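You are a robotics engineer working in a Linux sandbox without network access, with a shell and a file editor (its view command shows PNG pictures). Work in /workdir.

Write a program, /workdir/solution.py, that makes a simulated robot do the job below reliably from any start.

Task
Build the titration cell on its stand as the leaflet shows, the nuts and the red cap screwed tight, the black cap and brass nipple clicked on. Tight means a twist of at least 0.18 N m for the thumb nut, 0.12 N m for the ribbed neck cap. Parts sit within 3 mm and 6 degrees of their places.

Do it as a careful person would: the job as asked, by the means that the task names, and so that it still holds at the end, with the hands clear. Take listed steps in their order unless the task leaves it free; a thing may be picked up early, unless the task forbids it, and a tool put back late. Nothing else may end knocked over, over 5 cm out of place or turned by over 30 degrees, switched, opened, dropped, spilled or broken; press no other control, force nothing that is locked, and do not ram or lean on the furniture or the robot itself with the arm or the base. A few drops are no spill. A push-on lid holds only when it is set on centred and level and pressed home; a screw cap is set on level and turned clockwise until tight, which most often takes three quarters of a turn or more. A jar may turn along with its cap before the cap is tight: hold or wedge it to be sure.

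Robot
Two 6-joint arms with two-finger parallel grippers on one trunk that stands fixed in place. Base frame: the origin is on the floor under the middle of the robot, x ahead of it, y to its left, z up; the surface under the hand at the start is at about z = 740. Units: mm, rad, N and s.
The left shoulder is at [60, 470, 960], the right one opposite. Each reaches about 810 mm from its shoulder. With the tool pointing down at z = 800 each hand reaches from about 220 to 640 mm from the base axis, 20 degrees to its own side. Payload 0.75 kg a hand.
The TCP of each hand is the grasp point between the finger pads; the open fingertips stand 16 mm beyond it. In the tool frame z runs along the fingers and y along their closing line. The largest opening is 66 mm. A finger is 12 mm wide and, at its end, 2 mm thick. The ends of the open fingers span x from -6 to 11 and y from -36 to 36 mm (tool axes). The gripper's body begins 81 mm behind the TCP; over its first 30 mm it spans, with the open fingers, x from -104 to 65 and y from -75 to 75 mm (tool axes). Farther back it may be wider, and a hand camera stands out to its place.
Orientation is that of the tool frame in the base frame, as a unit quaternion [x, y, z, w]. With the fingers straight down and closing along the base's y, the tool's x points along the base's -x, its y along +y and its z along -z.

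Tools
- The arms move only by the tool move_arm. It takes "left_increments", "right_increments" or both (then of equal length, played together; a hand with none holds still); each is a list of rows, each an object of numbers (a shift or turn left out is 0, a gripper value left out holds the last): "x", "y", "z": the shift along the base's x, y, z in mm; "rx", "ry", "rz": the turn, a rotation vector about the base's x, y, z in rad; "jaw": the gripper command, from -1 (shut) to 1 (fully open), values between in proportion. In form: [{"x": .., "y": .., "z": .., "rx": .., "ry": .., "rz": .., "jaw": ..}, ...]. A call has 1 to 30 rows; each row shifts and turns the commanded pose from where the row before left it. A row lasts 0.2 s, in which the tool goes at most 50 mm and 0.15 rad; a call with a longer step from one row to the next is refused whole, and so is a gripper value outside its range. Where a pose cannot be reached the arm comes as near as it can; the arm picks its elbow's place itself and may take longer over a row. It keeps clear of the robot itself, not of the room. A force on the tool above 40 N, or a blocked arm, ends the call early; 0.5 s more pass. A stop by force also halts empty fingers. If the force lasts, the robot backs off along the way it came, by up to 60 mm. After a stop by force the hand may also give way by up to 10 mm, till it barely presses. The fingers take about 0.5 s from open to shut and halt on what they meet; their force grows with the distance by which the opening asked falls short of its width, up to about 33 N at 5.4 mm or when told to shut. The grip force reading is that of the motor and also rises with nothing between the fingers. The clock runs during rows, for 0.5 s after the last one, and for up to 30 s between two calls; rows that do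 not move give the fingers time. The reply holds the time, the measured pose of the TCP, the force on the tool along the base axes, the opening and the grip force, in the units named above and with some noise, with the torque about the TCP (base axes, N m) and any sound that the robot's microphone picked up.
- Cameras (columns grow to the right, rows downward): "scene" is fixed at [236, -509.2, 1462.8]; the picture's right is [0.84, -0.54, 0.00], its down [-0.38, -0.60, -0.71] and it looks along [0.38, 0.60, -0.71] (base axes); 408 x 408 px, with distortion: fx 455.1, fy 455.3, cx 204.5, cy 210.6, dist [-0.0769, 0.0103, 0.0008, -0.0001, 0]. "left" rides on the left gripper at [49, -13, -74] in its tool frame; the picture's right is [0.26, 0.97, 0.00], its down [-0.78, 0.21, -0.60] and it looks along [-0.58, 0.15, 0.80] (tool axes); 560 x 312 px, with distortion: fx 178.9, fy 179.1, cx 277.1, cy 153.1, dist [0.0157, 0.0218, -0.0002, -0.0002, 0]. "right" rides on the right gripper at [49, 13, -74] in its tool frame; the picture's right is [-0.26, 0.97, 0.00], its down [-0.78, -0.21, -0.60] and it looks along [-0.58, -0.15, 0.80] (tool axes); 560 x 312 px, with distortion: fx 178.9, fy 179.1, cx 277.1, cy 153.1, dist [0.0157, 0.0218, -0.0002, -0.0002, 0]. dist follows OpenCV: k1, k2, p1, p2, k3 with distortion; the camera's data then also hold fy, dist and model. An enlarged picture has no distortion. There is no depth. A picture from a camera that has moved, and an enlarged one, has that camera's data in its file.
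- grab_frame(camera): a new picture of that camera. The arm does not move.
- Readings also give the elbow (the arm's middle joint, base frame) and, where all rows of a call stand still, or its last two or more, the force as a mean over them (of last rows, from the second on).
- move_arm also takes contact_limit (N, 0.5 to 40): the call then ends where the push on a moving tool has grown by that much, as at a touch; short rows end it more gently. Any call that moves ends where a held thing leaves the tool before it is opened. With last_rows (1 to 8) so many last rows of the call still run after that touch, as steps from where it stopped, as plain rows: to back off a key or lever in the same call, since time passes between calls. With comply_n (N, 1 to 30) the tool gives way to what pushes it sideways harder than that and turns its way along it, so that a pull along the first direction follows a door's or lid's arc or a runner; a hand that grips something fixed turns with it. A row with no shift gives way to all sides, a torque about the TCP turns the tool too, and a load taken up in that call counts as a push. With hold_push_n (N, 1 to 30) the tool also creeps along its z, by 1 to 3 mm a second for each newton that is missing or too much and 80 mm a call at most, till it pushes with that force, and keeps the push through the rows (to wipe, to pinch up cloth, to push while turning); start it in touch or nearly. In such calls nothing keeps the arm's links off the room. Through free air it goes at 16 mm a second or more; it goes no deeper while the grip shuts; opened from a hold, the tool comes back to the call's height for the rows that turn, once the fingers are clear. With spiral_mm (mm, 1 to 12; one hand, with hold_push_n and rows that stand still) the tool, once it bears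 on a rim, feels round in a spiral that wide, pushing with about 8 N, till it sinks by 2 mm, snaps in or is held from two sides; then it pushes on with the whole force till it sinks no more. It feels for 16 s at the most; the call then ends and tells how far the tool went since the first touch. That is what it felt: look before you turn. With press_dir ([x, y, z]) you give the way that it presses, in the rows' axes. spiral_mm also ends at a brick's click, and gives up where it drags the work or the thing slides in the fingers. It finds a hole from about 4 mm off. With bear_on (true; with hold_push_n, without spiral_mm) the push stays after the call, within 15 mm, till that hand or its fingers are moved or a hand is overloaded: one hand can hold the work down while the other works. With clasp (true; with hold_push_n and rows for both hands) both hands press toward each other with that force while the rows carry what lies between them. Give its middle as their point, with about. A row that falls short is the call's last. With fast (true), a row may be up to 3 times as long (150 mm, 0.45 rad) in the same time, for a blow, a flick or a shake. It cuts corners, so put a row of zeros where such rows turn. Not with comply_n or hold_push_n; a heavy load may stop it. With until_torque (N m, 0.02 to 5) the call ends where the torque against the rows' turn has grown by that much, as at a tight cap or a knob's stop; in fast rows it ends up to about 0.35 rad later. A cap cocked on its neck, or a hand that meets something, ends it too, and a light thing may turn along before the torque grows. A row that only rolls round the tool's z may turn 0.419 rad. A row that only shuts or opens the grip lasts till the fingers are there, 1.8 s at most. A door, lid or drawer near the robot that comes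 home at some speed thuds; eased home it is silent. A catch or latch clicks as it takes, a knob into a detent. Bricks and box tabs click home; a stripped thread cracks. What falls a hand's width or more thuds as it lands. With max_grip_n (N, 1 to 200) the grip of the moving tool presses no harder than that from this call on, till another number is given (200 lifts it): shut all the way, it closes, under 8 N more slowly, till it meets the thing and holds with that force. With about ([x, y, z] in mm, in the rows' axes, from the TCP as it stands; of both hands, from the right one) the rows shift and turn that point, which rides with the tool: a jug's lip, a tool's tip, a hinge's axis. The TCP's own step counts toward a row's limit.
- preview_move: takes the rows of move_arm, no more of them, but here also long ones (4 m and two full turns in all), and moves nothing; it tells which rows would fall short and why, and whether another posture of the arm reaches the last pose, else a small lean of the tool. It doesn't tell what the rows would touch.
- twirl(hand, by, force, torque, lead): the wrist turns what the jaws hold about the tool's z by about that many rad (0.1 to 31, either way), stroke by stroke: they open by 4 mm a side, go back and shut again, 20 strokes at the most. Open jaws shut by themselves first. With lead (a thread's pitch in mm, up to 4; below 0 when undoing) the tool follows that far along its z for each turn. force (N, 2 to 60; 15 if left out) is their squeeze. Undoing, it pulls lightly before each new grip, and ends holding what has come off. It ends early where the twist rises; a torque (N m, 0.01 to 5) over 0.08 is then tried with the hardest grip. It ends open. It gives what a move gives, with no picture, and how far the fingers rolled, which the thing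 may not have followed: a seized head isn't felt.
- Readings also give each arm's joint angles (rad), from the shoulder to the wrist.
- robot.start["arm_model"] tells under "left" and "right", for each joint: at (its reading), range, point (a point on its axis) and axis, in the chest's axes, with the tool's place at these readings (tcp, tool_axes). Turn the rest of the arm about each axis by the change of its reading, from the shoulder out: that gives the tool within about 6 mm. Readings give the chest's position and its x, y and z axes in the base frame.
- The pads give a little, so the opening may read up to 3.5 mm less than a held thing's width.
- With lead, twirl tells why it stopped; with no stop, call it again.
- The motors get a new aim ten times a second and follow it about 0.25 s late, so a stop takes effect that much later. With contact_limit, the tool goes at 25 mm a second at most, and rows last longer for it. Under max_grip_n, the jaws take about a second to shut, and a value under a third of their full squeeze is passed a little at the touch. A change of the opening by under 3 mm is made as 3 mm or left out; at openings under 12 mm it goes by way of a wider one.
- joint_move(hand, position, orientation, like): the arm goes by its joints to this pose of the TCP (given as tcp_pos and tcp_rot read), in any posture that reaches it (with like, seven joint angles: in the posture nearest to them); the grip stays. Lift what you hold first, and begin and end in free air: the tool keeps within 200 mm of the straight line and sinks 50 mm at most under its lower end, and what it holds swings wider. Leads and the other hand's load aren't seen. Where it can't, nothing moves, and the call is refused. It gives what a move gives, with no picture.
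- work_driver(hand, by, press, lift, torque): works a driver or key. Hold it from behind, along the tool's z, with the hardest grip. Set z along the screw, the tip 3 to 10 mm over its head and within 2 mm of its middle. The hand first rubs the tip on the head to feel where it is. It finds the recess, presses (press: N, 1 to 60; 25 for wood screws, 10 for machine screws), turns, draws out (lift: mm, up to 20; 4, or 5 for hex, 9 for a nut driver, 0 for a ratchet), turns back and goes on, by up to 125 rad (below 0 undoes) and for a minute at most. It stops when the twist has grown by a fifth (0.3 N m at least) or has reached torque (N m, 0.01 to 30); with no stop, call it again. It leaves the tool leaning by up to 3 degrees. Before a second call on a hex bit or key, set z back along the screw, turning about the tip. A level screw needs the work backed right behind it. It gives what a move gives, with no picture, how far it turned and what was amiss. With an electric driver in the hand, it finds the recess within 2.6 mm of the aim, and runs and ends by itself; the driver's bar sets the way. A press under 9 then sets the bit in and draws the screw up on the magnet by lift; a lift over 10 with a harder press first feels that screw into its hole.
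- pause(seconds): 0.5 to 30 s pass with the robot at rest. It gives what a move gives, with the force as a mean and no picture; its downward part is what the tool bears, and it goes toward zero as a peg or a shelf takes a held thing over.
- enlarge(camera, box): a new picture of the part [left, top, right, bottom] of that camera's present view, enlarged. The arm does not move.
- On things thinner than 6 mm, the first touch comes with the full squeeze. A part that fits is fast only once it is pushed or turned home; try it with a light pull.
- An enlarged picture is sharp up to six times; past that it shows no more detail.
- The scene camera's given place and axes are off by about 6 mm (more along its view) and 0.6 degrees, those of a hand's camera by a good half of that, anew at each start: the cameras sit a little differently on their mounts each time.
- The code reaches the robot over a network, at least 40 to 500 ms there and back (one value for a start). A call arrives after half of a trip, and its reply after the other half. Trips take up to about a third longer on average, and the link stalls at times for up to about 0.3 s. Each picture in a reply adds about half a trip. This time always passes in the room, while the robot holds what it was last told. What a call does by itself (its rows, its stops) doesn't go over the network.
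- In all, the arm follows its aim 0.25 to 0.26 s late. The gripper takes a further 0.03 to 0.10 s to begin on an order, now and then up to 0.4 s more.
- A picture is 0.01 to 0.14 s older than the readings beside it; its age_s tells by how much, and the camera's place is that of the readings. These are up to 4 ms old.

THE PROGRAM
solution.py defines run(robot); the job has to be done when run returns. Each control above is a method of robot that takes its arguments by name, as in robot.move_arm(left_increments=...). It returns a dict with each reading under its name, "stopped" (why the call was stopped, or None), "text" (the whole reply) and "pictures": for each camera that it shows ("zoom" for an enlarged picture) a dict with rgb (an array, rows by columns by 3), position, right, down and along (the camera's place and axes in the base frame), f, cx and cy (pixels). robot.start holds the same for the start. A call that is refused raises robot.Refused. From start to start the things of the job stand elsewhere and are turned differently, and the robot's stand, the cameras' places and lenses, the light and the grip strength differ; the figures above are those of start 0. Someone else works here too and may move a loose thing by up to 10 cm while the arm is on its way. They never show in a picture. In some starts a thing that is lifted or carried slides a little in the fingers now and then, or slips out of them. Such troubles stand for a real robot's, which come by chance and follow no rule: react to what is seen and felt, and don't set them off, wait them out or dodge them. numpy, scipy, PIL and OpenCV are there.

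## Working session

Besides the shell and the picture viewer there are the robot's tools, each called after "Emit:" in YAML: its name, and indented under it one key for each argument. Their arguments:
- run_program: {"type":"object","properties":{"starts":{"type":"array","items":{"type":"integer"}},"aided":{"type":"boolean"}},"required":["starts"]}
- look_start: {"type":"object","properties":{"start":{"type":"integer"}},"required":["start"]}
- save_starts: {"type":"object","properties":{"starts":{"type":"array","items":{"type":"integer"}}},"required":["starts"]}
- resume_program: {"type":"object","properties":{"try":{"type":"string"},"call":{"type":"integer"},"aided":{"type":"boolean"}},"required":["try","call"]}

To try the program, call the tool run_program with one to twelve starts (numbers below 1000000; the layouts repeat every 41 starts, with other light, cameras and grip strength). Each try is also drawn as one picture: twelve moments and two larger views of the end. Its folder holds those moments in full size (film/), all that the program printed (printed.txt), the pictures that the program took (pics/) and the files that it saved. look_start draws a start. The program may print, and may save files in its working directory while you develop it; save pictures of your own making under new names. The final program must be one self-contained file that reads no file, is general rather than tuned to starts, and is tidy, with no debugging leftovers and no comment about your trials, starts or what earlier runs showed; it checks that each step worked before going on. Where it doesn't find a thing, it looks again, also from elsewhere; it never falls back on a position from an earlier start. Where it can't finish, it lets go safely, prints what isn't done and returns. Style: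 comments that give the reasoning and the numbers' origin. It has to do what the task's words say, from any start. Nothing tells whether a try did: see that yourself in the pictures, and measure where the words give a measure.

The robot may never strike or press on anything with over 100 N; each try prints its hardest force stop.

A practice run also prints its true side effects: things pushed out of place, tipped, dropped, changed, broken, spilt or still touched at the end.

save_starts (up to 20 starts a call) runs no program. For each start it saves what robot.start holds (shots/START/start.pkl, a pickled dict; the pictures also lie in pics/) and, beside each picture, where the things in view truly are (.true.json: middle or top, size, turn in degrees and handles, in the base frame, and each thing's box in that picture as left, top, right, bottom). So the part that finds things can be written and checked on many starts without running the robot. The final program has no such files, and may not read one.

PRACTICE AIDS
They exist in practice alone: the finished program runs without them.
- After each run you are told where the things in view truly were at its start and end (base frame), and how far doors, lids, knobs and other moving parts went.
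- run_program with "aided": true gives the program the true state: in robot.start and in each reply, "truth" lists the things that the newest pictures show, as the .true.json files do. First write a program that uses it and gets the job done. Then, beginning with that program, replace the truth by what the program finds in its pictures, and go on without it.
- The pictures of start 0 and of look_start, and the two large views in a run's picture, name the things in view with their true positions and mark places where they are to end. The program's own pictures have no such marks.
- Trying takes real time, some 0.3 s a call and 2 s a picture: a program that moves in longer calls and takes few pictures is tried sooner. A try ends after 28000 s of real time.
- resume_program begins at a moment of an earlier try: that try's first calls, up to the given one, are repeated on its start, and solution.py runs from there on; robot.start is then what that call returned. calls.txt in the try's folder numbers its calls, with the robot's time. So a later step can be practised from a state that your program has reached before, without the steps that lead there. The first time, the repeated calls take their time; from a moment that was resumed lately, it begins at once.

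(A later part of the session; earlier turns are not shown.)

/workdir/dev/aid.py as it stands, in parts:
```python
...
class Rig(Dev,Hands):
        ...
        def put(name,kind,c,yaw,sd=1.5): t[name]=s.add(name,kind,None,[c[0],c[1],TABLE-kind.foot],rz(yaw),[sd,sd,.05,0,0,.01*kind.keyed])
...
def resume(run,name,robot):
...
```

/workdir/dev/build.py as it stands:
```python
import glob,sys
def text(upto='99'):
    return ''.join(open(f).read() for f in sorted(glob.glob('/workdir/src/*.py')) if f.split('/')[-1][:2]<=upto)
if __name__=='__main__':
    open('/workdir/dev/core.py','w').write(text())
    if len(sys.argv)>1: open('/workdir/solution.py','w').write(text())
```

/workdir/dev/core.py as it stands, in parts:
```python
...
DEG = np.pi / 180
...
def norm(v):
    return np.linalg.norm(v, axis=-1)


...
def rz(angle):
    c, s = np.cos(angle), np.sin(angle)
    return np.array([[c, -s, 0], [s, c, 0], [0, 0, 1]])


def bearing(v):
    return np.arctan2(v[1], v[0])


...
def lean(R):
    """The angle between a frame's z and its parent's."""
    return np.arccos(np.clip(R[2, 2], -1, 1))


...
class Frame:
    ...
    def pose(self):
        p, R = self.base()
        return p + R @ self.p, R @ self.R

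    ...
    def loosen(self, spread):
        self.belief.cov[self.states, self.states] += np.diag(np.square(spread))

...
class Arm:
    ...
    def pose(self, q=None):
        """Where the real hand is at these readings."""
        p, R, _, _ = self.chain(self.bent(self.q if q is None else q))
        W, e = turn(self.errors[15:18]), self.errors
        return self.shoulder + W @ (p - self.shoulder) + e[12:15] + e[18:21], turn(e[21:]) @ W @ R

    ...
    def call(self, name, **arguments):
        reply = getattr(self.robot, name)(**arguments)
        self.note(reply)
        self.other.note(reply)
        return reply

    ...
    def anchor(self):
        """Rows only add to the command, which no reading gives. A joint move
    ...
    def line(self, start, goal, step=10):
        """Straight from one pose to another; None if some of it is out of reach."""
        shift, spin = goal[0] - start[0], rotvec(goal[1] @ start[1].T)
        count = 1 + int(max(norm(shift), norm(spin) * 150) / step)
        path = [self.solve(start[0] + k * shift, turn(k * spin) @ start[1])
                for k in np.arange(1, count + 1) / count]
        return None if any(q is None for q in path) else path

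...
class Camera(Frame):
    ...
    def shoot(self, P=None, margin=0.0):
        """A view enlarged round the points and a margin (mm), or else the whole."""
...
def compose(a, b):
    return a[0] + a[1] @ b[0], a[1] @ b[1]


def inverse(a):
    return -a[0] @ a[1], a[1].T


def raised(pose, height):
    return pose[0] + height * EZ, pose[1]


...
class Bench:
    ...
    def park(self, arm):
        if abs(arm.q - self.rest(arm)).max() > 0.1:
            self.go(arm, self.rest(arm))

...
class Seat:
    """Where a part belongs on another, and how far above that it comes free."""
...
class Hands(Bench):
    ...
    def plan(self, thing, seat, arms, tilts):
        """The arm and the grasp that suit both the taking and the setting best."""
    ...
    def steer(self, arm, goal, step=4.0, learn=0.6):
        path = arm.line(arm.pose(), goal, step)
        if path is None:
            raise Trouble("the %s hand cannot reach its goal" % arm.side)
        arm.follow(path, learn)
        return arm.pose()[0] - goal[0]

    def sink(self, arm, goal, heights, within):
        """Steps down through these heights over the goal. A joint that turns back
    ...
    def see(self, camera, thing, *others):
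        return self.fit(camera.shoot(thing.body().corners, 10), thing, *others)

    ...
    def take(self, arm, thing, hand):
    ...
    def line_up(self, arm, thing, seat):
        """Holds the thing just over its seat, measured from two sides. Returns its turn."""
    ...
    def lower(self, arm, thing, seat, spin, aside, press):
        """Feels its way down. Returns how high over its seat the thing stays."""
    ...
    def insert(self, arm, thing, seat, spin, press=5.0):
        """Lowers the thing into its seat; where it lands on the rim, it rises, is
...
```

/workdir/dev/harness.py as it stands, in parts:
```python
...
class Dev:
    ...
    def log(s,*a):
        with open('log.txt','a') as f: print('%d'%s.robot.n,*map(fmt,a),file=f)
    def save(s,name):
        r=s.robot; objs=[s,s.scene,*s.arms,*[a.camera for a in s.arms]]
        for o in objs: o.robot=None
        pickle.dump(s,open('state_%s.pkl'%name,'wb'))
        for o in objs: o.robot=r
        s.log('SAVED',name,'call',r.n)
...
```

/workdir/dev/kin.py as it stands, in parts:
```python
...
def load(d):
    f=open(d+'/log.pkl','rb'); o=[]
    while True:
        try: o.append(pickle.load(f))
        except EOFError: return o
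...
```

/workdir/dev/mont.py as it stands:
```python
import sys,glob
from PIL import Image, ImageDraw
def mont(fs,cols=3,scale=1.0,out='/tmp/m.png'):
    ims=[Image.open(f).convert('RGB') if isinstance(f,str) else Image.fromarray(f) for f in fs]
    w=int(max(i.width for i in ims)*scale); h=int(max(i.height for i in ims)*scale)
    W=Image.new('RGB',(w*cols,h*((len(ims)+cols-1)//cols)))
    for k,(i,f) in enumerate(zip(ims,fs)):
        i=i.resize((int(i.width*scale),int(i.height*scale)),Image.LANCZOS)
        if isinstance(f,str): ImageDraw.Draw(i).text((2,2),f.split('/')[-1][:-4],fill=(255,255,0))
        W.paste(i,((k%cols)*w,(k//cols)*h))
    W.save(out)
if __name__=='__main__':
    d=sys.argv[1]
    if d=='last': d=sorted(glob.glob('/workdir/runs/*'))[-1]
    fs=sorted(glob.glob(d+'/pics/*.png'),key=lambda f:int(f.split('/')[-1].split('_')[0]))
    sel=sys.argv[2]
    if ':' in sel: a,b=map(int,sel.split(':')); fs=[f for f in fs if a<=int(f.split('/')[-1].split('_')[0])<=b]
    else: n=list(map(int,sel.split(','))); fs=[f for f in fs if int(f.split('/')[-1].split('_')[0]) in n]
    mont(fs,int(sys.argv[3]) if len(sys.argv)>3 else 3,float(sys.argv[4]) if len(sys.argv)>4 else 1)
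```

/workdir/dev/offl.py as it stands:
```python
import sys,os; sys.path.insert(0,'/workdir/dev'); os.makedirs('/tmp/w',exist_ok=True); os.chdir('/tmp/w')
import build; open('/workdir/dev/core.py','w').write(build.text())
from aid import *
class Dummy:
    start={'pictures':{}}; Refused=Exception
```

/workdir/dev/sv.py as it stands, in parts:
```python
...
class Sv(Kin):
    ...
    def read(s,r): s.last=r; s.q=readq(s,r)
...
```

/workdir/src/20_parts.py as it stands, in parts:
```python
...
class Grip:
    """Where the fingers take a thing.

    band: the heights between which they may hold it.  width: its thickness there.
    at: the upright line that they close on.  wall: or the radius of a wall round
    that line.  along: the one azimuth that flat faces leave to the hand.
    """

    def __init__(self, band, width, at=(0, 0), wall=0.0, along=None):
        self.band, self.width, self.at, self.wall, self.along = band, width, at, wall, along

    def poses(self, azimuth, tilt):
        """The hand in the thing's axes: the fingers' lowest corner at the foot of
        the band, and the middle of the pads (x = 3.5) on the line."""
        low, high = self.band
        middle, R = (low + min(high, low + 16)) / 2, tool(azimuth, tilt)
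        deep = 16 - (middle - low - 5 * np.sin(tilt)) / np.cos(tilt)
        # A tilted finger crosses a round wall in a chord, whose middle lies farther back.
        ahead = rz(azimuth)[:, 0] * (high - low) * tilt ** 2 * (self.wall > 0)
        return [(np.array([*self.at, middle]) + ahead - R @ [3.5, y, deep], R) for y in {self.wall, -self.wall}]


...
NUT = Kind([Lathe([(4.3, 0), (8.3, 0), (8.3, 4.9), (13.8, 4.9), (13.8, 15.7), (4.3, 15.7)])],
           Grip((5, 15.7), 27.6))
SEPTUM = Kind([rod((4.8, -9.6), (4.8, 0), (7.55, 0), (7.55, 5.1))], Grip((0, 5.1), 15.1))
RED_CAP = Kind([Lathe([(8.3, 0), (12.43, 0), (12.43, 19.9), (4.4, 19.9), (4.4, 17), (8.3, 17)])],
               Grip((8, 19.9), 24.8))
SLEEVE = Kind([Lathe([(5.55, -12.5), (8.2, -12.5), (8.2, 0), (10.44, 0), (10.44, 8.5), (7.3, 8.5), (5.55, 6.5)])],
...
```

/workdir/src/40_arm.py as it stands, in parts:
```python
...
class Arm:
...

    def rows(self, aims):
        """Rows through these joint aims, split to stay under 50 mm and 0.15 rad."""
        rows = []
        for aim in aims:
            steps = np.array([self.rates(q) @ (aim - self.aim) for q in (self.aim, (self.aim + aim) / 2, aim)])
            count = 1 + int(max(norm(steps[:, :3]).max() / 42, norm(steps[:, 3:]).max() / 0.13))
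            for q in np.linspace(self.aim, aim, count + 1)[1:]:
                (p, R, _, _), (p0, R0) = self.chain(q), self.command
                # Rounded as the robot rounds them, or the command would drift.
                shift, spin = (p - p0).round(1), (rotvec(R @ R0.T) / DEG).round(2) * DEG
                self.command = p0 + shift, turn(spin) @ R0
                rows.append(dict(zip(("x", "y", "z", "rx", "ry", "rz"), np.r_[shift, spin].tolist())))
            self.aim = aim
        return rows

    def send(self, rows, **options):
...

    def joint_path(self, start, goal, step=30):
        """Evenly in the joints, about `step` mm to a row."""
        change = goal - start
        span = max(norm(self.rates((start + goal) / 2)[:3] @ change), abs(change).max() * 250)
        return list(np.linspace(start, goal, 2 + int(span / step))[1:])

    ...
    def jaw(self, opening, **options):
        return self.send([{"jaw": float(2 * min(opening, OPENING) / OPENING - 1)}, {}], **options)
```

View /tmp/m.png

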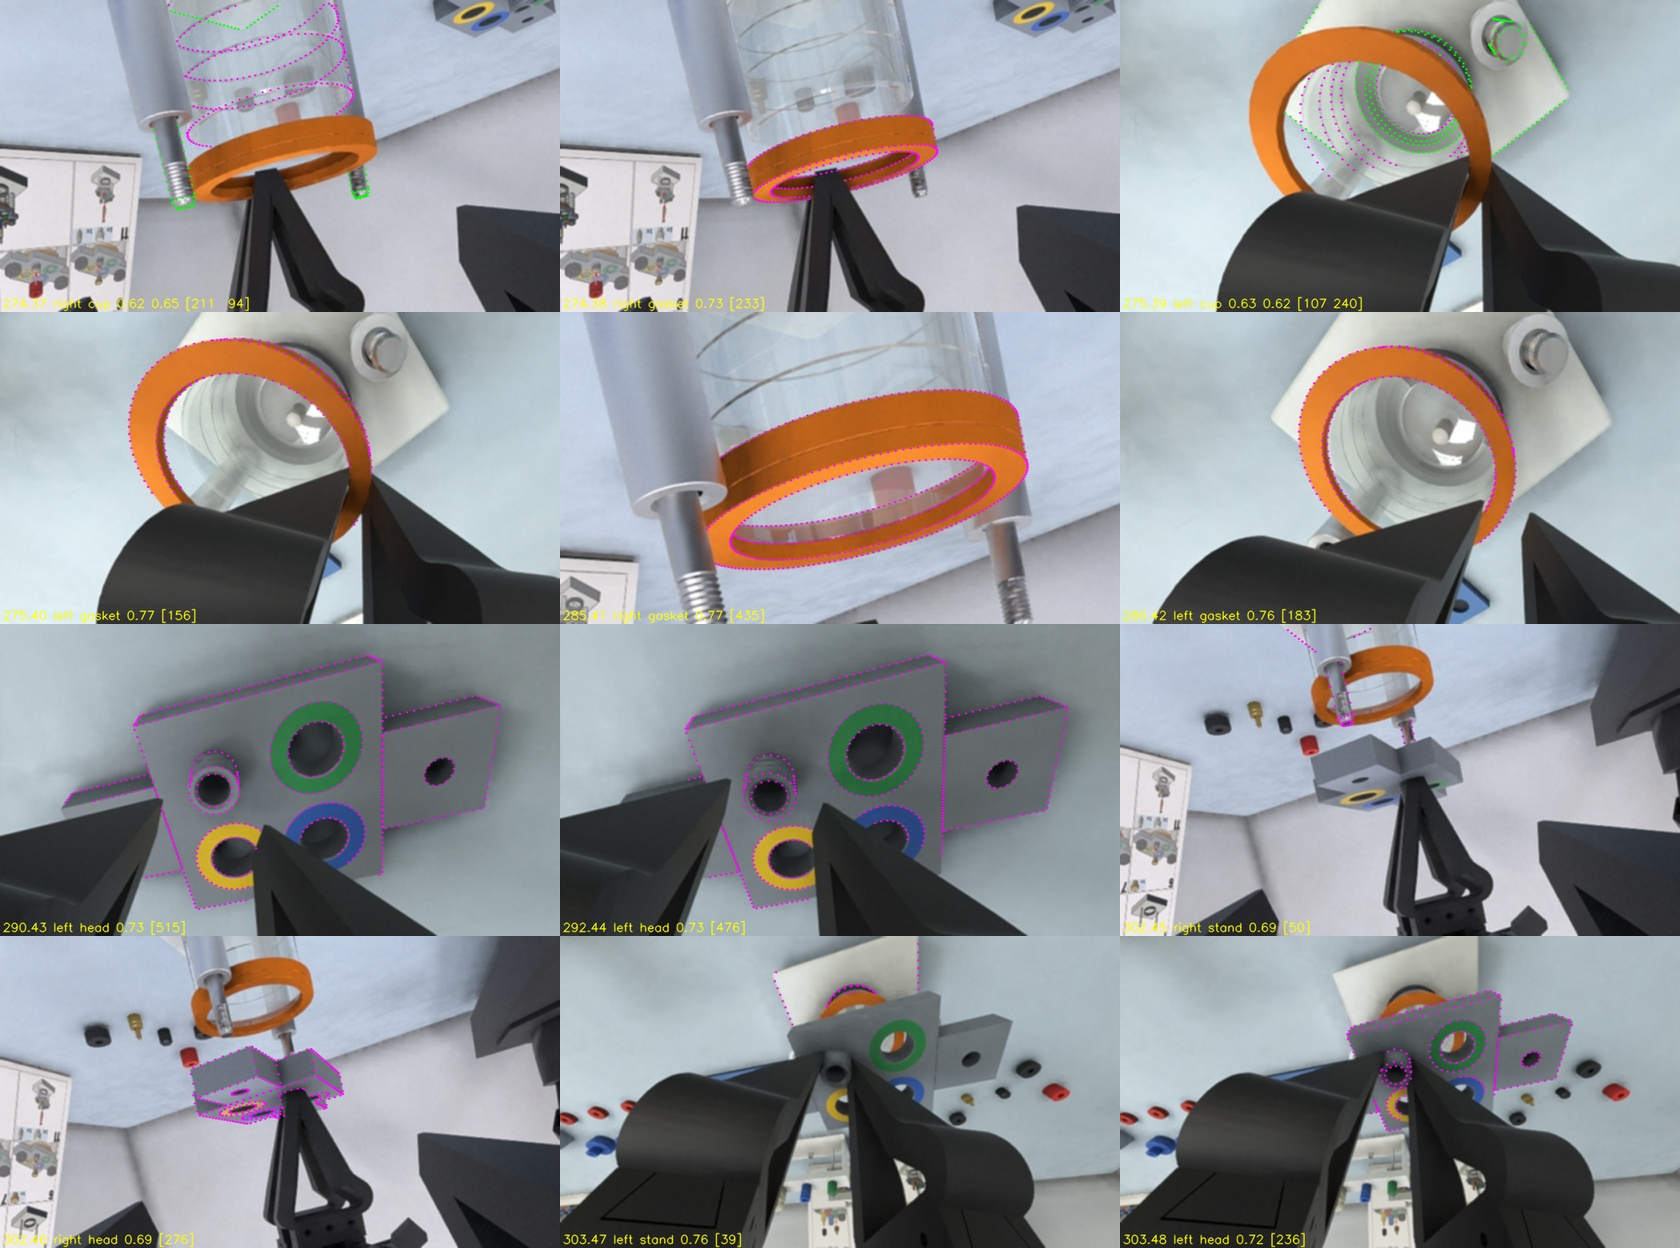

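```bash
cd /workdir && sed -n 1,60p dev/kin.py | grep -n "class Log" -A32; grep -n "def truth" -A8 dev/kin.py; cat > /tmp/a.py <<'E'
import sys; sys.path.insert(0,'/workdir/dev')
from offl import *
import pickle
L=pickle.load(open('/workdir/runs/024_start0/log.pkl','rb'))
print(type(L), len(L) if hasattr(L,'__len__') else '')
print(L if not hasattr(L,'__len__') else str(L)[:600])
E
python3 /tmp/a.py
```

```text
38:class Log:
39-    def __init__(s,robot):
40-        s.r=robot; s.start=robot.start; s.Refused=robot.Refused; s.n=0; s.f=open('log.pkl','wb'); s.note={}
41-        s.dump('start',{},robot.start)
42-    def dump(s,name,k,r):
43-        d={a:b for a,b in r.items() if a not in('pictures',)}
44-        d['pictures']={c:{a:b for a,b in p.items() if a!='rgb'} for c,p in r.get('pictures',{}).items()}
45-        pickle.dump((s.n,name,k,d,dict(s.note)),s.f); s.f.flush()
46-    def __getattr__(s,name):
47-        def f(**k):
48-            s.n+=1
49-            r=getattr(s.r,name)(**k); s.dump(name,k,r); return r
50-        return f
51-def load(d):
52-    f=open(d+'/log.pkl','rb'); o=[]
53-    while True:
54-        try: o.append(pickle.load(f))
55-        except EOFError: return o
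56-class Arm(Kin):
57-    def __init__(s,robot,side):
58-        super().__init__(side,robot.start); s.r=robot; s.qc=s.q0.copy(); s.last=robot.start
59-    def rows(s,qs):
60-        out=[]; p0,R0=s.fk(s.qc)
110:def truth(r):
111-    T={}
112-    for t in r.start['truth']: T.setdefault(t['name'],[]).append(t)
113-    return T
114-
115-def viewpose(arm,P,tilt,dist,daz=0.,roll=0.,off=-0.5):
116-    """TCP pose from which the hand camera sees P at dist, off (tan) above the picture's middle"""
117-    P=np.array(P,float); az=np.arctan2(*(P-arm.S)[1::-1])+daz; R=tool(az,tilt,roll); s=arm.s
118-    C=np.array([[-0.2567*s,0.9665,0],[-0.7752,-0.2059*s,-0.5973],[-0.5773,-0.1533*s,0.802]])
<class 'tuple'> 5
(0, 'start', {}, {'stopped': None, 'text': "time_s: 292.6\nleft_tcp_pos: [356.7, 37.5, 893.0]\nleft_tcp_rot: [0.421, 0.873, -0.126, 0.209]\nleft_ft_force: [-0.5, -1.3, -1.9]\nleft_torque: [-0.05, -0.05, 0.0]\nleft_finger_gap: 11.9\nleft_grip_force: 0.0\nleft_joint angles: [0.965, 0.386, 0.0, 1.695, 0.023, 0.569, 0.049]\nleft_elbow: [155.9, 332.1, 1214.9]\nright_tcp_pos: [328.8, -330.3, 1021.3]\nright_tcp_rot: [-0.245, 0.964, 0.021, 0.095]\nright_ft_force: [-0.6, -0.9, -2.1]\nright_torque: [0.01, -0.12, 0.02]\nright_finger_gap: 25.6\nright_grip_force: 0.1\nright_joint angles: [0.482, -0.3, 0.0,
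```

```bash
cd /workdir && cat > /tmp/a.py <<'E'
import sys; sys.path.insert(0,'/workdir/dev')
from offl import *
from kin import load
L=load('/workdir/runs/024_start0')
np.set_printoptions(precision=2)
for n,name,k,d,_ in L:
    if 'truth' in d and name=='enlarge' and (n%3==0 or n>280):
        print(n,[(t['name'][5:],t['centre'],t.get('yaw')) for t in d['truth'] if t['name'] in('cell cup','cell gasket','cell stand','cell head')])
for nm in ('gasket_over','gasket','head'):
    g=resume('024',nm,Dummy())
    print(nm,[(k,g.t[k].pose()[0], lean(g.t[k].pose()[1])/DEG) for k in ('stand','cup','gasket','head')])
print([t for t in L[-3][3].get('truth',[])][:3])
E
python3 /tmp/a.py
```

```text
gasket_over [('stand', array([378.48,  56.17, 740.  ]), np.float64(0.0)), ('cup', array([378.36,  55.23, 779.92]), np.float64(0.6527953329278449)), ('gasket', array([378.65,  57.48, 876.11]), np.float64(1.0716243747281249)), ('head', array([359., 355., 740.]), np.float64(0.0))]
gasket [('stand', array([378.98,  56.47, 740.  ]), np.float64(0.0)), ('cup', array([378.8 ,  55.51, 780.01]), np.float64(0.7857697196022837)), ('gasket', array([379.11,  54.76, 855.39]), np.float64(0.027845797590239623)), ('head', array([359., 355., 740.]), np.float64(0.0))]
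head [('stand', array([378.69,  56.25, 740.  ]), np.float64(0.0)), ('cup', array([378.51,  55.29, 780.01]), np.float64(0.7862728334235395)), ('gasket', array([378.85,  54.58, 855.39]), np.float64(0.02875292466127003)), ('head', array([379.62,  56.28, 859.65]), np.float64(0.15516833971360813))]
[]
```

```bash
cd /workdir && python3 - <<'E'
import re
p='src/20_parts.py'; s=open(p).read()
s=s.replace('''    that line.  along: the one azimuth that flat faces leave to the hand.
    """

    def __init__(self, band, width, at=(0, 0), wall=0.0, along=None):
        self.band, self.width, self.at, self.wall, self.along = band, width, at, wall, along
''','''    that line.  along: the one azimuth that flat faces leave to the hand.
    pad: the tool's x on that line: the pads' middle, or 0 for what is to be turned.
    """

    def __init__(self, band, width, at=(0, 0), wall=0.0, along=None, pad=3.5):
        self.band, self.width, self.at, self.wall, self.along, self.pad = band, width, at, wall, along, pad
''')
s=s.replace('''        """The hand in the thing's axes: the fingers' lowest corner at the foot of
        the band, and the middle of the pads (x = 3.5) on the line."""''','''        """The hand in the thing's axes, the fingers' lowest corner at the band's foot."""''')
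s=s.replace("R @ [3.5, y, deep]","R @ [self.pad, y, deep]")
s=s.replace("Grip((5, 15.7), 27.6))","Grip((3.5, 15.7), 27.6, pad=0))").replace("Grip((8, 19.9), 24.8))","Grip((6, 19.9), 24.8, pad=0))")
open(p,'w').write(s)
E
python3 dev/build.py
cat > solution.py <<'E'
import sys; sys.path.insert(0,'/workdir/dev')
from aid import *
def run(robot):
    g=resume('024','head',robot); t=g.t; S=t['stand']; L=g.left; n=t['nut0']
    seat=Seat(S,(-55,0,133.6),13.4)
    arm,hand=g.plan(n,seat,[L],g.TILTS[:1]); g.park(arm.other); g.take(arm,n,hand)
    spin=g.line_up(arm,n,seat); g.save('nut0_over')
    g.log('lowered',g.lower(arm,n,seat,spin,np.zeros(3),5)); 
    g.see(arm.other.camera,n); g.save('nut0_on')
    for k in range(3):
        r=arm.call('twirl',hand=arm.side,by=6.28,lead=1.25,torque=0.25,force=15)
        g.log(r['text']); g.log('hand',arm.pose()[0],n.pose()[0]-seat.pose()[0],arm.q)
        arm.other.camera.shoot(np.array([seat.pose()[0]+[0,0,10]]),30)
        if r['stopped']: break
E
```

```text
(no output)
```

Emit:
resume_program:
  try: "runs/024_start0"
  call: 320
  aided: true

```text
start 0: the program ran to its end; ended at 661 s after 30 calls; force stops 0; side effects: none; picture: runs/025_start0/film.png
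truly, at the start (base frame, mm): cell stand middle [466.0, 80.0, 813.0], turned -92.0 degrees; cell cup middle [625.0, 138.0, 777.0], turned -81.0 degrees; cell gasket middle [417.0, 219.0, 745.0], turned -93.0 degrees; cell head middle [359.0, 355.0, 754.0], turned -86.0 degrees; spacer middle [514.0, -58.0, 784.0], turned -90.0 degrees; spacer middle [514.0, -113.0, 784.0], turned -90.0 degrees; small stir bar middle [514.0, -168.0, 756.0], turned -90.0 degrees; joint sleeve middle [459.0, -58.0, 754.0], turned -90.0 degrees; joint sleeve middle [459.0, -113.0, 754.0], turned -90.0 degrees; joint sleeve middle [459.0, -168.0, 754.0], turned -90.0 degrees; septum plug middle [459.0, -223.0, 751.0], turned -90.0 degrees; generator electrode middle [653.0, -80.0, 806.0], turned -90.0 degrees; indicator electrode middle [653.0, -180.0, 810.0], turned -90.0 degrees; gas inlet middle [653.0, -30.0, 807.0], turned -90.0 degrees; bead tube middle [653.0, -130.0, 848.0], turned -90.0 degrees; vent stopper middle [514.0, -223.0, 754.0], turned -90.0 degrees
truly, at the end (base frame, mm): cell stand middle [379.0, 56.0, 813.0], turned -87.0 degrees; cell cup middle [380.0, 56.0, 817.0], turned -110.0 degrees; cell gasket middle [379.0, 54.0, 854.0], turned -110.0 degrees; cell head middle [379.0, 56.0, 873.0], turned -87.0 degrees; spacer middle [376.0, 111.0, 820.0], turned -59.0 degrees; spacer middle [382.0, 1.0, 820.0], turned -74.0 degrees; joint sleeve middle [458.0, -58.0, 754.0], turned -90.0 degrees; joint sleeve middle [458.0, -113.0, 754.0], turned -90.0 degrees; joint sleeve middle [458.0, -168.0, 754.0], turned -90.0 degrees; septum plug middle [458.0, -223.0, 751.0], turned -90.0 degrees; generator electrode middle [653.0, -80.0, 806.0], turned -90.0 degrees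; indicator electrode middle [653.0, -180.0, 810.0], turned -90.0 degrees; gas inlet middle [653.0, -30.0, 807.0], turned -90.0 degrees; bead tube middle [653.0, -130.0, 848.0], turned -90.0 degrees; vent stopper middle [513.0, -223.0, 754.0], turned -90.0 degrees; thumb nut middle [617.0, 226.0, 748.0], turned -121.0 degrees
```

```bash
cd /workdir && cat runs/025_start0/log.txt | grep -v -e '^right_' -e '^chest' -e elbow; cat runs/025_start0/printed.txt; ls runs/025_start0/pics; python3 dev/mont.py last 0:999 3 0.9
```

```text
320 plan nut0 6.75 left 0.00
323.1 left nut0 0.67 [168] d [-0.2 -0.1 -0.1] [-0.  -0.1 -0. ] 0.09s
325.2 left nut0 0.67 [168] d [-0.1 -0.1 -0.2] [-0.   0.1 -0. ] 0.07s
326    sink 12.0 [-1.   0.5 -0.3] [-0.3  0.   1.4]
327    sink 7.0 [-1.   0.  -0.4] [-4.4  2.   1.6]
328    sink 3.0 [-0.7 -0.1 -0.9] [-4.1  1.6  2.5]
331 grasped nut0 26.60 27.60 [-0.7  0.7 -0.5] [-4.9  1.3  1.1]
332 lifted 26.60 [ 0.9  0.  -2.8]
336.3 right stand 0.72 [34] d [ 0.3 -0.3 -0.4] [-0.1 -0.  -0.1] 0.10s
336.4 right nut0 0.71 [82] d [-0.7  1.1  0.4] [ 0.2  0.3 -0. ] 0.07s
337.5 left stand 0.74 [113] d [ 0.2  0.3 -0.1] [ 0.  -0.   0.1] 0.11s
337.6 left nut0 0.69 [94] d [ 0.4 -0.4 -0.2] [ 0.2  0.4 -0. ] 0.06s
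337 SAVED nut0_over call 337
338    sink 10.0 [-0.3 -1.  -0.3] [ 4.8 -5.7 -0.2]
339    sink 6.5 [ 0.4 -0.6  2.7] [ 3.3 -3.8  0.2]
340    sink 3.5 [-0.2  0.8 -2.8] [-0.4  0.   1. ]
341    lower 12.1 12.7 [0.1 0.1 0.6] [-0.4 -0.6  3.6]
342    lower 10.1 11.0 [ 0.3 -0.4  0.8] [ 1.8 -1.4  2.5]
343    lower 8.1 8.1 [-0.  -0.8  0. ] [ 0.7 -1.   6.7]
343 lowered 8.15
344.7 right nut0 0.71 [85] d [ 0.   0.1 -0.1] [-0.1 -0.  -0. ] 0.09s
344 SAVED nut0_on call 344
345 time_s: 593.7
left_tcp_pos: [375.3, 111.9, 902.5]
left_tcp_rot: [0.461, 0.887, -0.004, -0.008]
left_ft_force: [-1.1, -0.5, 0.8]
left_mean force: [-0.45, -0.01, 0.17]
left_torque: [0.09, 0.05, 0.02]
left_finger_gap: 62.2
left_grip_force: 0.2
left_joint angles: [0.843, 0.494, 0.0, 1.395, 0.014, 1.267, -0.12]
fingers rolled: 6.283
strokes: 5
345 hand [375.7 111.1 904.4] [-0.2 -0.2 12.2] [ 0.8  0.5  1.4  0.   1.3 -0.1]
347 time_s: 629.9
left_tcp_pos: [374.6, 112.5, 893.4]
left_tcp_rot: [0.455, 0.891, -0.006, -0.011]
left_ft_force: [-1.8, 2.0, -1.9]
left_mean force: [-1.75, 1.83, -1.94]
left_torque: [-0.04, -0.1, 0.06]
left_finger_gap: 63.6
left_grip_force: 0.0
left_joint angles: [0.841, 0.503, 0.0, 1.41, 0.019, 1.244, -0.112]
fingers rolled: 6.283
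strokes: 4
347 hand [375.1 111.6 895.3] [-0.9  0.3  3.1] [ 0.8  0.5  1.4  0.   1.2 -0.1]
349 time_s: 660.5
left_tcp_pos: [375.0, 112.3, 889.8]
left_tcp_rot: [0.449, 0.893, -0.009, -0.007]
left_ft_force: [-0.5, 0.7, 0.2]
left_mean force: [-0.68, 0.27, -0.08]
left_torque: [0.07, 0.08, 0.0]
left_finger_gap: 41.4
left_grip_force: 0.1
left_joint angles: [0.84, 0.504, 0.0, 1.422, 0.023, 1.223, -0.101]
fingers rolled: 6.283
strokes: 4
349 hand [375.4 111.3 891.7] [-0.5 -0.1 -0.5] [ 0.8  0.5  1.4  0.   1.2 -0.1]
369_zoom.json
369_zoom.png
371_zoom.json
371_zoom.png
383_zoom.json
383_zoom.png
384_zoom.json
384_zoom.png
391_zoom.json
391_zoom.png
394_zoom.json
394_zoom.png
397_zoom.json
397_zoom.png
399_zoom.json
399_zoom.png
```

View /tmp/m.png

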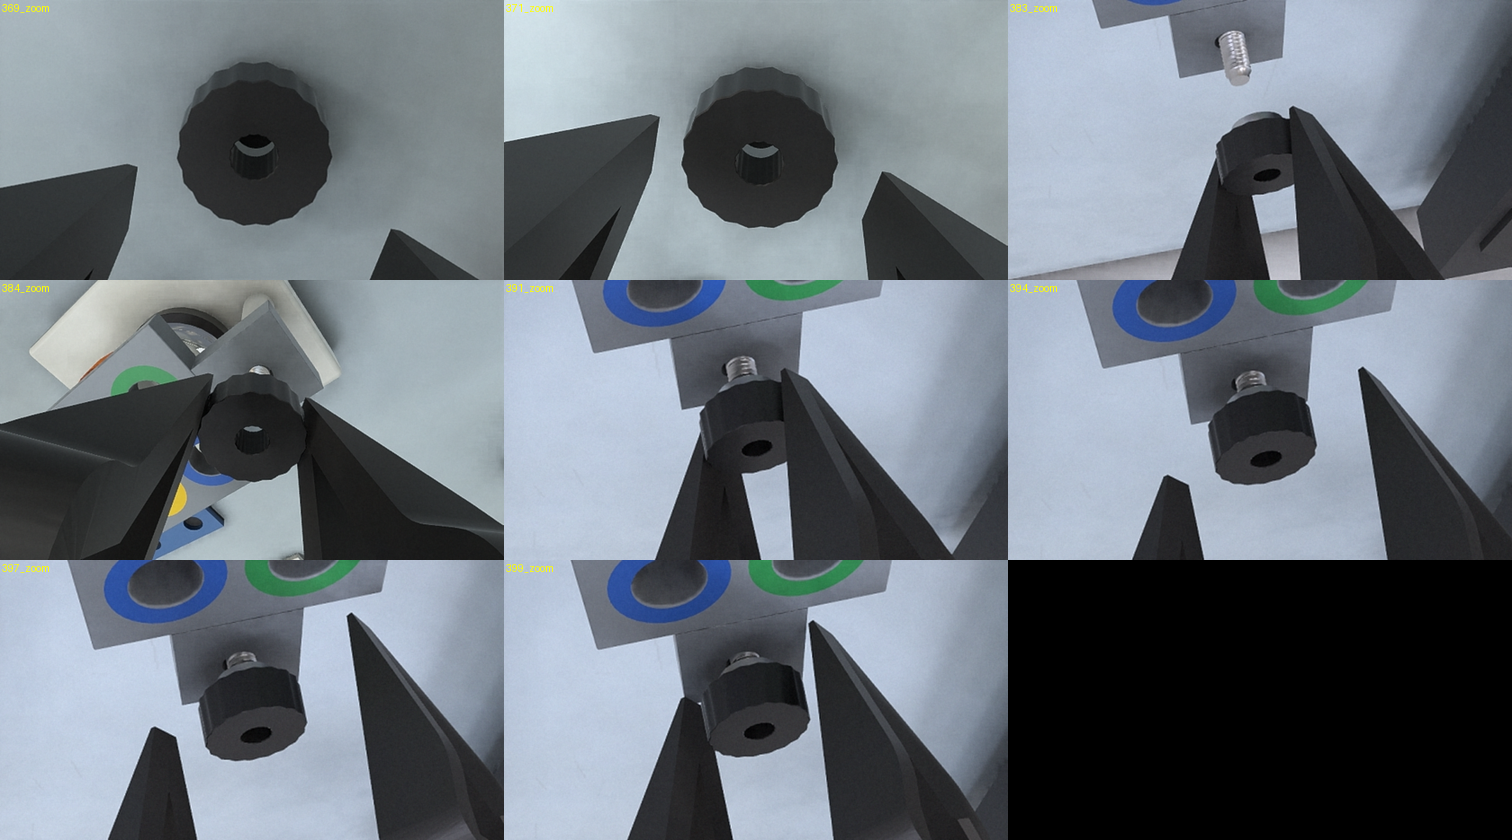

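```bash
cd /workdir && cat > solution.py <<'E'
import sys; sys.path.insert(0,'/workdir/dev')
from aid import *
def run(robot):
    g=resume('025','nut0_on',robot); t=g.t; S=t['stand']; arm=g.left; n=t['nut0']
    seat=Seat(S,(-55,0,133.6),13.4); hand=inverse((n.p,n.R)); p,R=n.pose()
    n.put(S,(-55,0,133.6+8),S.R.T@rz(bearing(R[:,0])),[.2,.2,1,.002,.002,0])
    for k in range(4):
        r=arm.call('twirl',hand=arm.side,by=31,lead=1.25,torque=0.27,force=15)
        g.log(' | '.join(l for l in r['text'].split('\n') if not l.startswith(('right_','chest')))); g.log('hand',arm.pose()[0],arm.q)
        n.loosen([0,0,3,0,0,0]); g.see(arm.other.camera,n); g.log('nut',n.p-seat.at)
        if r['stopped']: break
        arm.anchor(); goal=compose(n.pose(),hand); g.steer(arm,raised(goal,14)); g.sink(arm,goal,(7,3,0),2)
E
```

```text
(no output)
```

Emit:
resume_program:
  try: "runs/025_start0"
  call: 344

```text
start 0: the program ran to its end; ended at 873 s after 32 calls; force stops 0; side effects: none; picture: runs/026_start0/film.png
truly, at the start (base frame, mm): cell stand middle [466.0, 80.0, 813.0], turned -92.0 degrees; cell cup middle [625.0, 138.0, 777.0], turned -81.0 degrees; cell gasket middle [417.0, 219.0, 745.0], turned -93.0 degrees; cell head middle [359.0, 355.0, 754.0], turned -86.0 degrees; spacer middle [514.0, -58.0, 784.0], turned -90.0 degrees; spacer middle [514.0, -113.0, 784.0], turned -90.0 degrees; small stir bar middle [514.0, -168.0, 756.0], turned -90.0 degrees; joint sleeve middle [459.0, -58.0, 754.0], turned -90.0 degrees; joint sleeve middle [459.0, -113.0, 754.0], turned -90.0 degrees; joint sleeve middle [459.0, -168.0, 754.0], turned -90.0 degrees; septum plug middle [459.0, -223.0, 751.0], turned -90.0 degrees; generator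 electrode middle [653.0, -80.0, 806.0], turned -90.0 degrees; indicator electrode middle [653.0, -180.0, 810.0], turned -90.0 degrees; gas inlet middle [653.0, -30.0, 807.0], turned -90.0 degrees; bead tube middle [653.0, -130.0, 848.0], turned -90.0 degrees; vent stopper middle [514.0, -223.0, 754.0], turned -90.0 degrees
truly, at the end (base frame, mm): cell stand middle [378.0, 59.0, 813.0], turned -85.0 degrees; cell cup middle [379.0, 58.0, 817.0], turned -107.0 degrees; cell gasket middle [378.0, 57.0, 854.0], turned -108.0 degrees; cell head middle [379.0, 59.0, 873.0], turned -85.0 degrees; spacer middle [373.0, 113.0, 820.0], turned -57.0 degrees; spacer middle [383.0, 5.0, 820.0], turned -71.0 degrees; joint sleeve middle [458.0, -58.0, 754.0], turned -90.0 degrees; joint sleeve middle [458.0, -113.0, 754.0], turned -90.0 degrees; joint sleeve middle [458.0, -168.0, 754.0], turned -90.0 degrees; septum plug middle [458.0, -223.0, 751.0], turned -90.0 degrees; generator electrode middle [653.0, -80.0, 806.0], turned -90.0 degrees; indicator electrode middle [653.0, -180.0, 810.0], turned -90.0 degrees; gas inlet middle [653.0, -30.0, 807.0], turned -90.0 degrees; bead tube middle [653.0, -130.0, 848.0], turned -90.0 degrees; vent stopper middle [513.0, -223.0, 754.0], turned -90.0 degrees; thumb nut middle [617.0, 226.0, 748.0], turned -121.0 degrees
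```

```bash
cd /workdir && cat runs/026_start0/log.txt; cat runs/026_start0/printed.txt; tail -35 runs/026_start0/calls.txt | cut -c1-200
```

```text
345 time_s: 607.2 | left_tcp_pos: [375.3, 111.4, 900.4] | left_tcp_rot: [0.99, -0.143, -0.005, 0.001] | left_ft_force: [1.1, -1.6, 0.9] | left_mean force: [0.88, -1.23, 0.83] | left_torque: [0.12, 0.09, -0.02] | left_finger_gap: 42.5 | left_grip_force: 0.1 | left_joint angles: [0.846, 0.492, 0.0, 1.405, 0.007, 1.25, -2.585] | left_elbow: [188.8, 324.2, 1195.9] | fingers rolled: 7.854 | strokes: 8
345 hand [375.8 110.5 902.3] [ 0.8  0.5  1.4  0.   1.2 -2.6]
346.1 right nut0 0.66 [47] d [-0.  -0.1 -1.3] [-0. -0.  0.] 0.11s
346 nut [ 0.  -0.   6.7]
352    sink 7.0 [ 0.2 -0.2  4.8] [ 3.8 -4.6 -0.9]
353    sink 3.0 [ 0.3 -0.8  5. ] [-2.3  1.6  0.8]
354    sink 0.0 [-0.1 -0.3  1.8] [-1.3  2.3 -0.2]
355 time_s: 701.4 | left_tcp_pos: [375.4, 111.6, 900.5] | left_tcp_rot: [0.992, -0.129, -0.007, 0.003] | left_ft_force: [1.1, -2.1, 1.7] | left_mean force: [1.44, -1.8, 0.52] | left_torque: [0.08, 0.08, 0.02] | left_finger_gap: 41.5 | left_grip_force: 0.0 | left_joint angles: [0.843, 0.492, 0.0, 1.403, 0.016, 1.251, -2.562] | left_elbow: [188.9, 325.1, 1195.9] | fingers rolled: 9.948 | strokes: 9
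355 hand [375.9 110.6 902.4] [ 0.8  0.5  1.4  0.   1.3 -2.6]
356.2 right nut0 0.66 [45] d [-0.  -0.1 -1.9] [-0. -0.  0.] 0.08s
356 nut [ 0.  -0.   4.8]
362    sink 7.0 [ 0.1 -0.9  3.4] [ 4.2 -5.3 -0.2]
363    sink 3.0 [ 1.5 -1.   4.9] [-0.5  1.7  0.9]
364    sink 0.0 [ 1.1 -0.8  3.2] [-2.5  1.9  0.1]
365 time_s: 792.2 | left_tcp_pos: [375.4, 112.0, 897.3] | left_tcp_rot: [0.976, -0.219, -0.009, 0.003] | left_ft_force: [-2.0, 2.1, 0.2] | left_mean force: [-1.65, 1.73, 0.02] | left_torque: [0.06, 0.04, 0.0] | left_finger_gap: 62.2 | left_grip_force: 0.1 | left_joint angles: [0.841, 0.499, 0.0, 1.405, 0.017, 1.248, -2.749] | left_elbow: [190.1, 324.0, 1195.0] | fingers rolled: 15.184 | strokes: 6
365 hand [376.  111.  899.1] [ 0.8  0.5  1.4  0.   1.2 -2.7]
366.3 right nut0 0.73 [86] d [-0.   0.3 -3.3] [-0.  0. -0.] 0.08s
366 nut [-0.  -0.   1.6]
372    sink 7.0 [0.  1.3 2.2] [ 1.3 -0.9 -1. ]
373    sink 3.0 [ 0.5 -0.6  4.5] [ 1.4 -1.   0.5]
374    sink 0.0 [ 0.4 -0.7  5. ] [ 0.6 -0.7  1.7]
375 time_s: 872.4 | left_tcp_pos: [372.2, 114.8, 894.6] | left_tcp_rot: [0.495, 0.869, -0.006, -0.006] | left_ft_force: [1.1, -1.5, 1.4] | left_mean force: [1.91, -1.53, 0.88] | left_torque: [0.09, 0.07, -0.01] | left_finger_gap: 65.8 | left_grip_force: 0.1 | left_joint angles: [0.845, 0.485, 0.0, 1.436, 0.014, 1.229, -0.197] | left_elbow: [188.0, 326.1, 1196.8] | fingers rolled: 6.231 | strokes: 5 | stopped: the twist at the wrist rose to the torque asked for
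375 hand [372.6 113.9 896.5] [ 0.8  0.5  1.4  0.   1.2 -0.2]
376.4 right nut0 0.22 [121] d [-0.  -0.1  0.1] [0. 0. 0.] 0.09s
376 nut [-0.  -0.   1.6]
342 546.5 s move_arm
343 547.4 s move_arm
344 547.7 s enlarge
345 607.2 s twirl
346 607.5 s enlarge
347 608.7 s joint_move
348 615.6 s move_arm
349 622.4 s move_arm
350 629.1 s move_arm
351 631.6 s move_arm
352 632.8 s move_arm
353 634.0 s move_arm
354 635.3 s move_arm
355 701.4 s twirl
356 701.7 s enlarge
357 702.9 s joint_move
358 709.7 s move_arm
359 716.5 s move_arm
360 723.4 s move_arm
361 725.3 s move_arm
362 726.3 s move_arm
363 727.5 s move_arm
364 728.6 s move_arm
365 792.2 s twirl
366 792.5 s enlarge
367 793.7 s joint_move
368 800.5 s move_arm
369 807.3 s move_arm
370 814.1 s move_arm
371 817.5 s move_arm
372 818.7 s move_arm
373 819.9 s move_arm
374 821.1 s move_arm
375 872.4 s twirl
376 872.8 s enlarge
```

View /workdir/runs/026_start0/film.png

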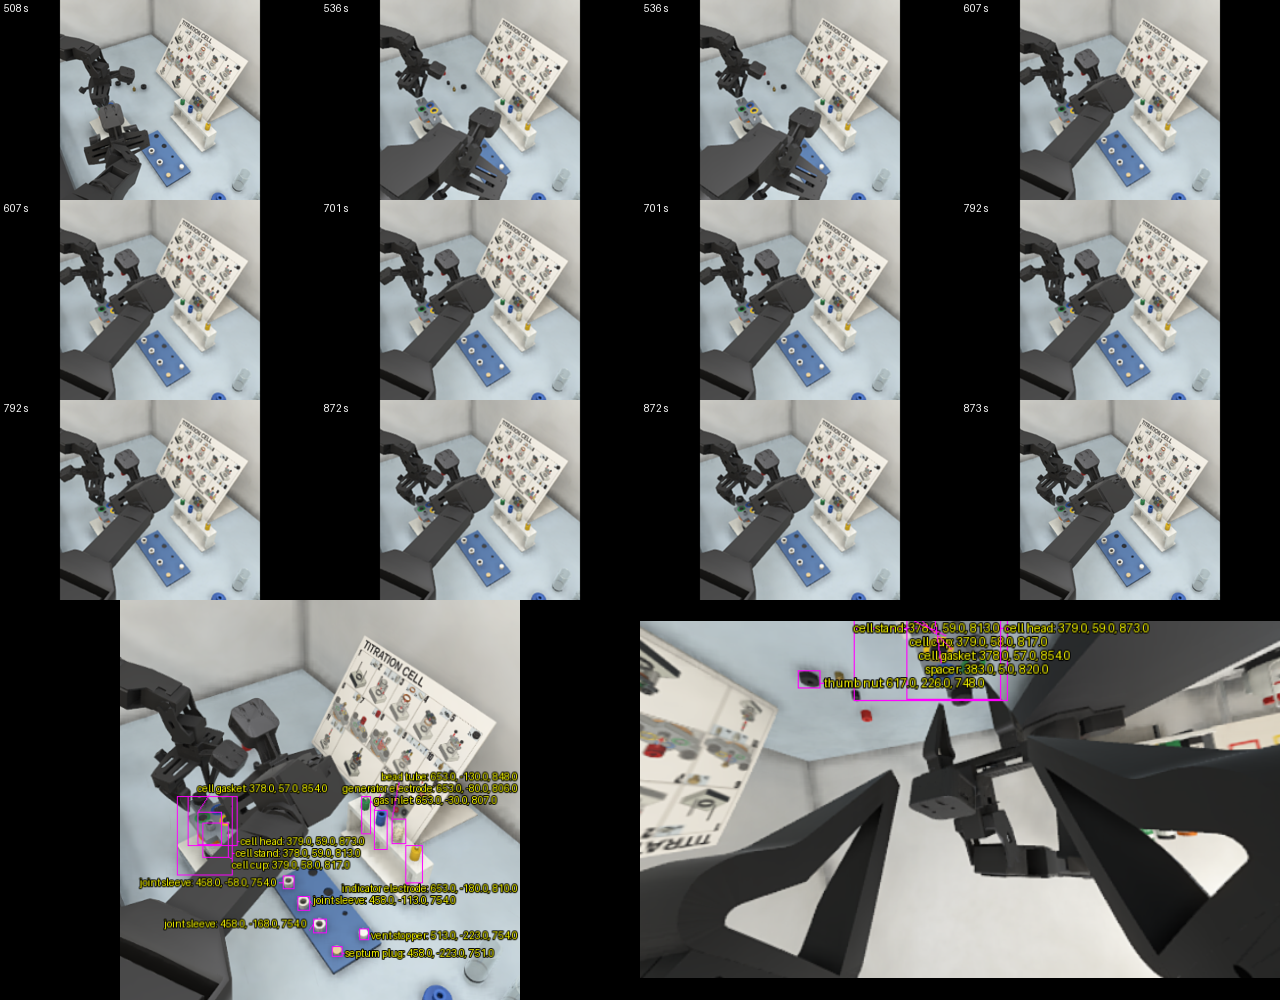

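```bash
cd /workdir && python3 - <<'E'
p='src/40_arm.py'; s=open(p).read()
s=s.replace('''    def rows(self, aims):
        """Rows through these joint aims, split to stay under 50 mm and 0.15 rad."""''','''    def rows(self, aims, most=0.13):
        """Rows through these joint aims, split to stay under 50 mm and `most` rad."""''').replace("norm(steps[:, 3:]).max() / 0.13))","norm(steps[:, 3:]).max() / most))")
s=s.replace('''    def joint_path(self''','''    def roll(self, to, step, **options):
        """Turns the last joint alone, `step` rad to a row; the others rest on their friction."""
        return self.send(self.rows([np.r_[self.aim[:5], self.sign * to]], step), **options)

    def joint_path(self''')
open(p,'w').write(s)
E
python3 dev/build.py
cat > solution.py <<'E'
import sys; sys.path.insert(0,'/workdir/dev')
from aid import *
def run(robot):
    g=resume('025','nut0_on',robot); t=g.t; S=t['stand']; arm=g.left; n=t['nut0']
    seat=Seat(S,(-55,0,133.6),13.4); hand=inverse((n.p,n.R)); p,R=n.pose()
    n.put(S,(-55,0,133.6+8),S.R.T@rz(bearing(R[:,0])),[.2,.2,1,.002,.002,0]); g.park(arm.other)
    def rep(tag,r): g.log(tag,r['stopped'],'t',r['time_s'],'q6 %.3f aim %.3f'%(arm.q[5]*arm.sign,arm.aim[5]*arm.sign),'tz',r['left_torque'][2],arm.force,arm.pose()[0],arm.gap,[l for l in r['text'].split('\n') if 'sound' in l or 'hear' in l])
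    total=0
    for k in range(9):
        q0=arm.q[5]*arm.sign
        r=arm.roll(2.7,.4 if total<28 else .13,until_torque=.1); rep('turn',r); total+=arm.q[5]*arm.sign-q0
        if r['stopped']: break
        arm.jaw(36); rep('back',arm.roll(-2.7,.4)); n.loosen([0,0,1,0,0,0]); g.see(arm.camera,n); g.log('nut',total,n.p-seat.at); rep('shut',arm.jaw(0))
    g.log(total); g.save('snug')
    if arm.q[5]*arm.sign>1: arm.jaw(36); arm.roll(-1,.4); arm.jaw(0)
    for k in range(30):
        rep('step',arm.roll(arm.aim[5]*arm.sign+.05,.05))
    arm.jaw(36); g.see(arm.camera,n); g.log('nut',n.p-seat.at)
E
```

```text
(no output)
```

Emit:
resume_program:
  try: "runs/025_start0"
  call: 344

```text
start 0: the program ran to its end; ended at 646 s after 60 calls; force stops 0; side effects: tc head is still touched; picture: runs/027_start0/film.png
truly, at the start (base frame, mm): cell stand middle [466.0, 80.0, 813.0], turned -92.0 degrees; cell cup middle [625.0, 138.0, 777.0], turned -81.0 degrees; cell gasket middle [417.0, 219.0, 745.0], turned -93.0 degrees; cell head middle [359.0, 355.0, 754.0], turned -86.0 degrees; spacer middle [514.0, -58.0, 784.0], turned -90.0 degrees; spacer middle [514.0, -113.0, 784.0], turned -90.0 degrees; small stir bar middle [514.0, -168.0, 756.0], turned -90.0 degrees; joint sleeve middle [459.0, -58.0, 754.0], turned -90.0 degrees; joint sleeve middle [459.0, -113.0, 754.0], turned -90.0 degrees; joint sleeve middle [459.0, -168.0, 754.0], turned -90.0 degrees; septum plug middle [459.0, -223.0, 751.0], turned -90.0 degrees; generator electrode middle [653.0, -80.0, 806.0], turned -90.0 degrees; indicator electrode middle [653.0, -180.0, 810.0], turned -90.0 degrees; gas inlet middle [653.0, -30.0, 807.0], turned -90.0 degrees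; bead tube middle [653.0, -130.0, 848.0], turned -90.0 degrees; vent stopper middle [514.0, -223.0, 754.0], turned -90.0 degrees
truly, at the end (base frame, mm): cell stand middle [380.0, 58.0, 813.0], turned -85.0 degrees; cell cup middle [381.0, 58.0, 817.0], turned -108.0 degrees; cell gasket middle [380.0, 56.0, 854.0], turned -108.0 degrees; cell head middle [379.0, 59.0, 874.0], turned -86.0 degrees; spacer middle [376.0, 113.0, 820.0], turned -58.0 degrees; spacer middle [384.0, 4.0, 820.0], turned -72.0 degrees; joint sleeve middle [458.0, -58.0, 754.0], turned -90.0 degrees; joint sleeve middle [458.0, -168.0, 754.0], turned -90.0 degrees; septum plug middle [458.0, -223.0, 751.0], turned -90.0 degrees; generator electrode middle [653.0, -80.0, 806.0], turned -90.0 degrees; indicator electrode middle [653.0, -180.0, 810.0], turned -90.0 degrees; gas inlet middle [653.0, -30.0, 807.0], turned -90.0 degrees; bead tube middle [653.0, -130.0, 848.0], turned -90.0 degrees; vent stopper middle [513.0, -223.0, 754.0], turned -90.0 degrees; thumb nut middle [617.0, 226.0, 748.0], turned -121.0 degrees; thumb nut middle [375.0, 113.0, 883.0], turned 70.0 degrees
halt stopped in row 8 (left hand): the torque grew by the amount asked; the commanded pose is now the measured one left [0.8 0.5 1.4 0.  1.2 0.1]
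```

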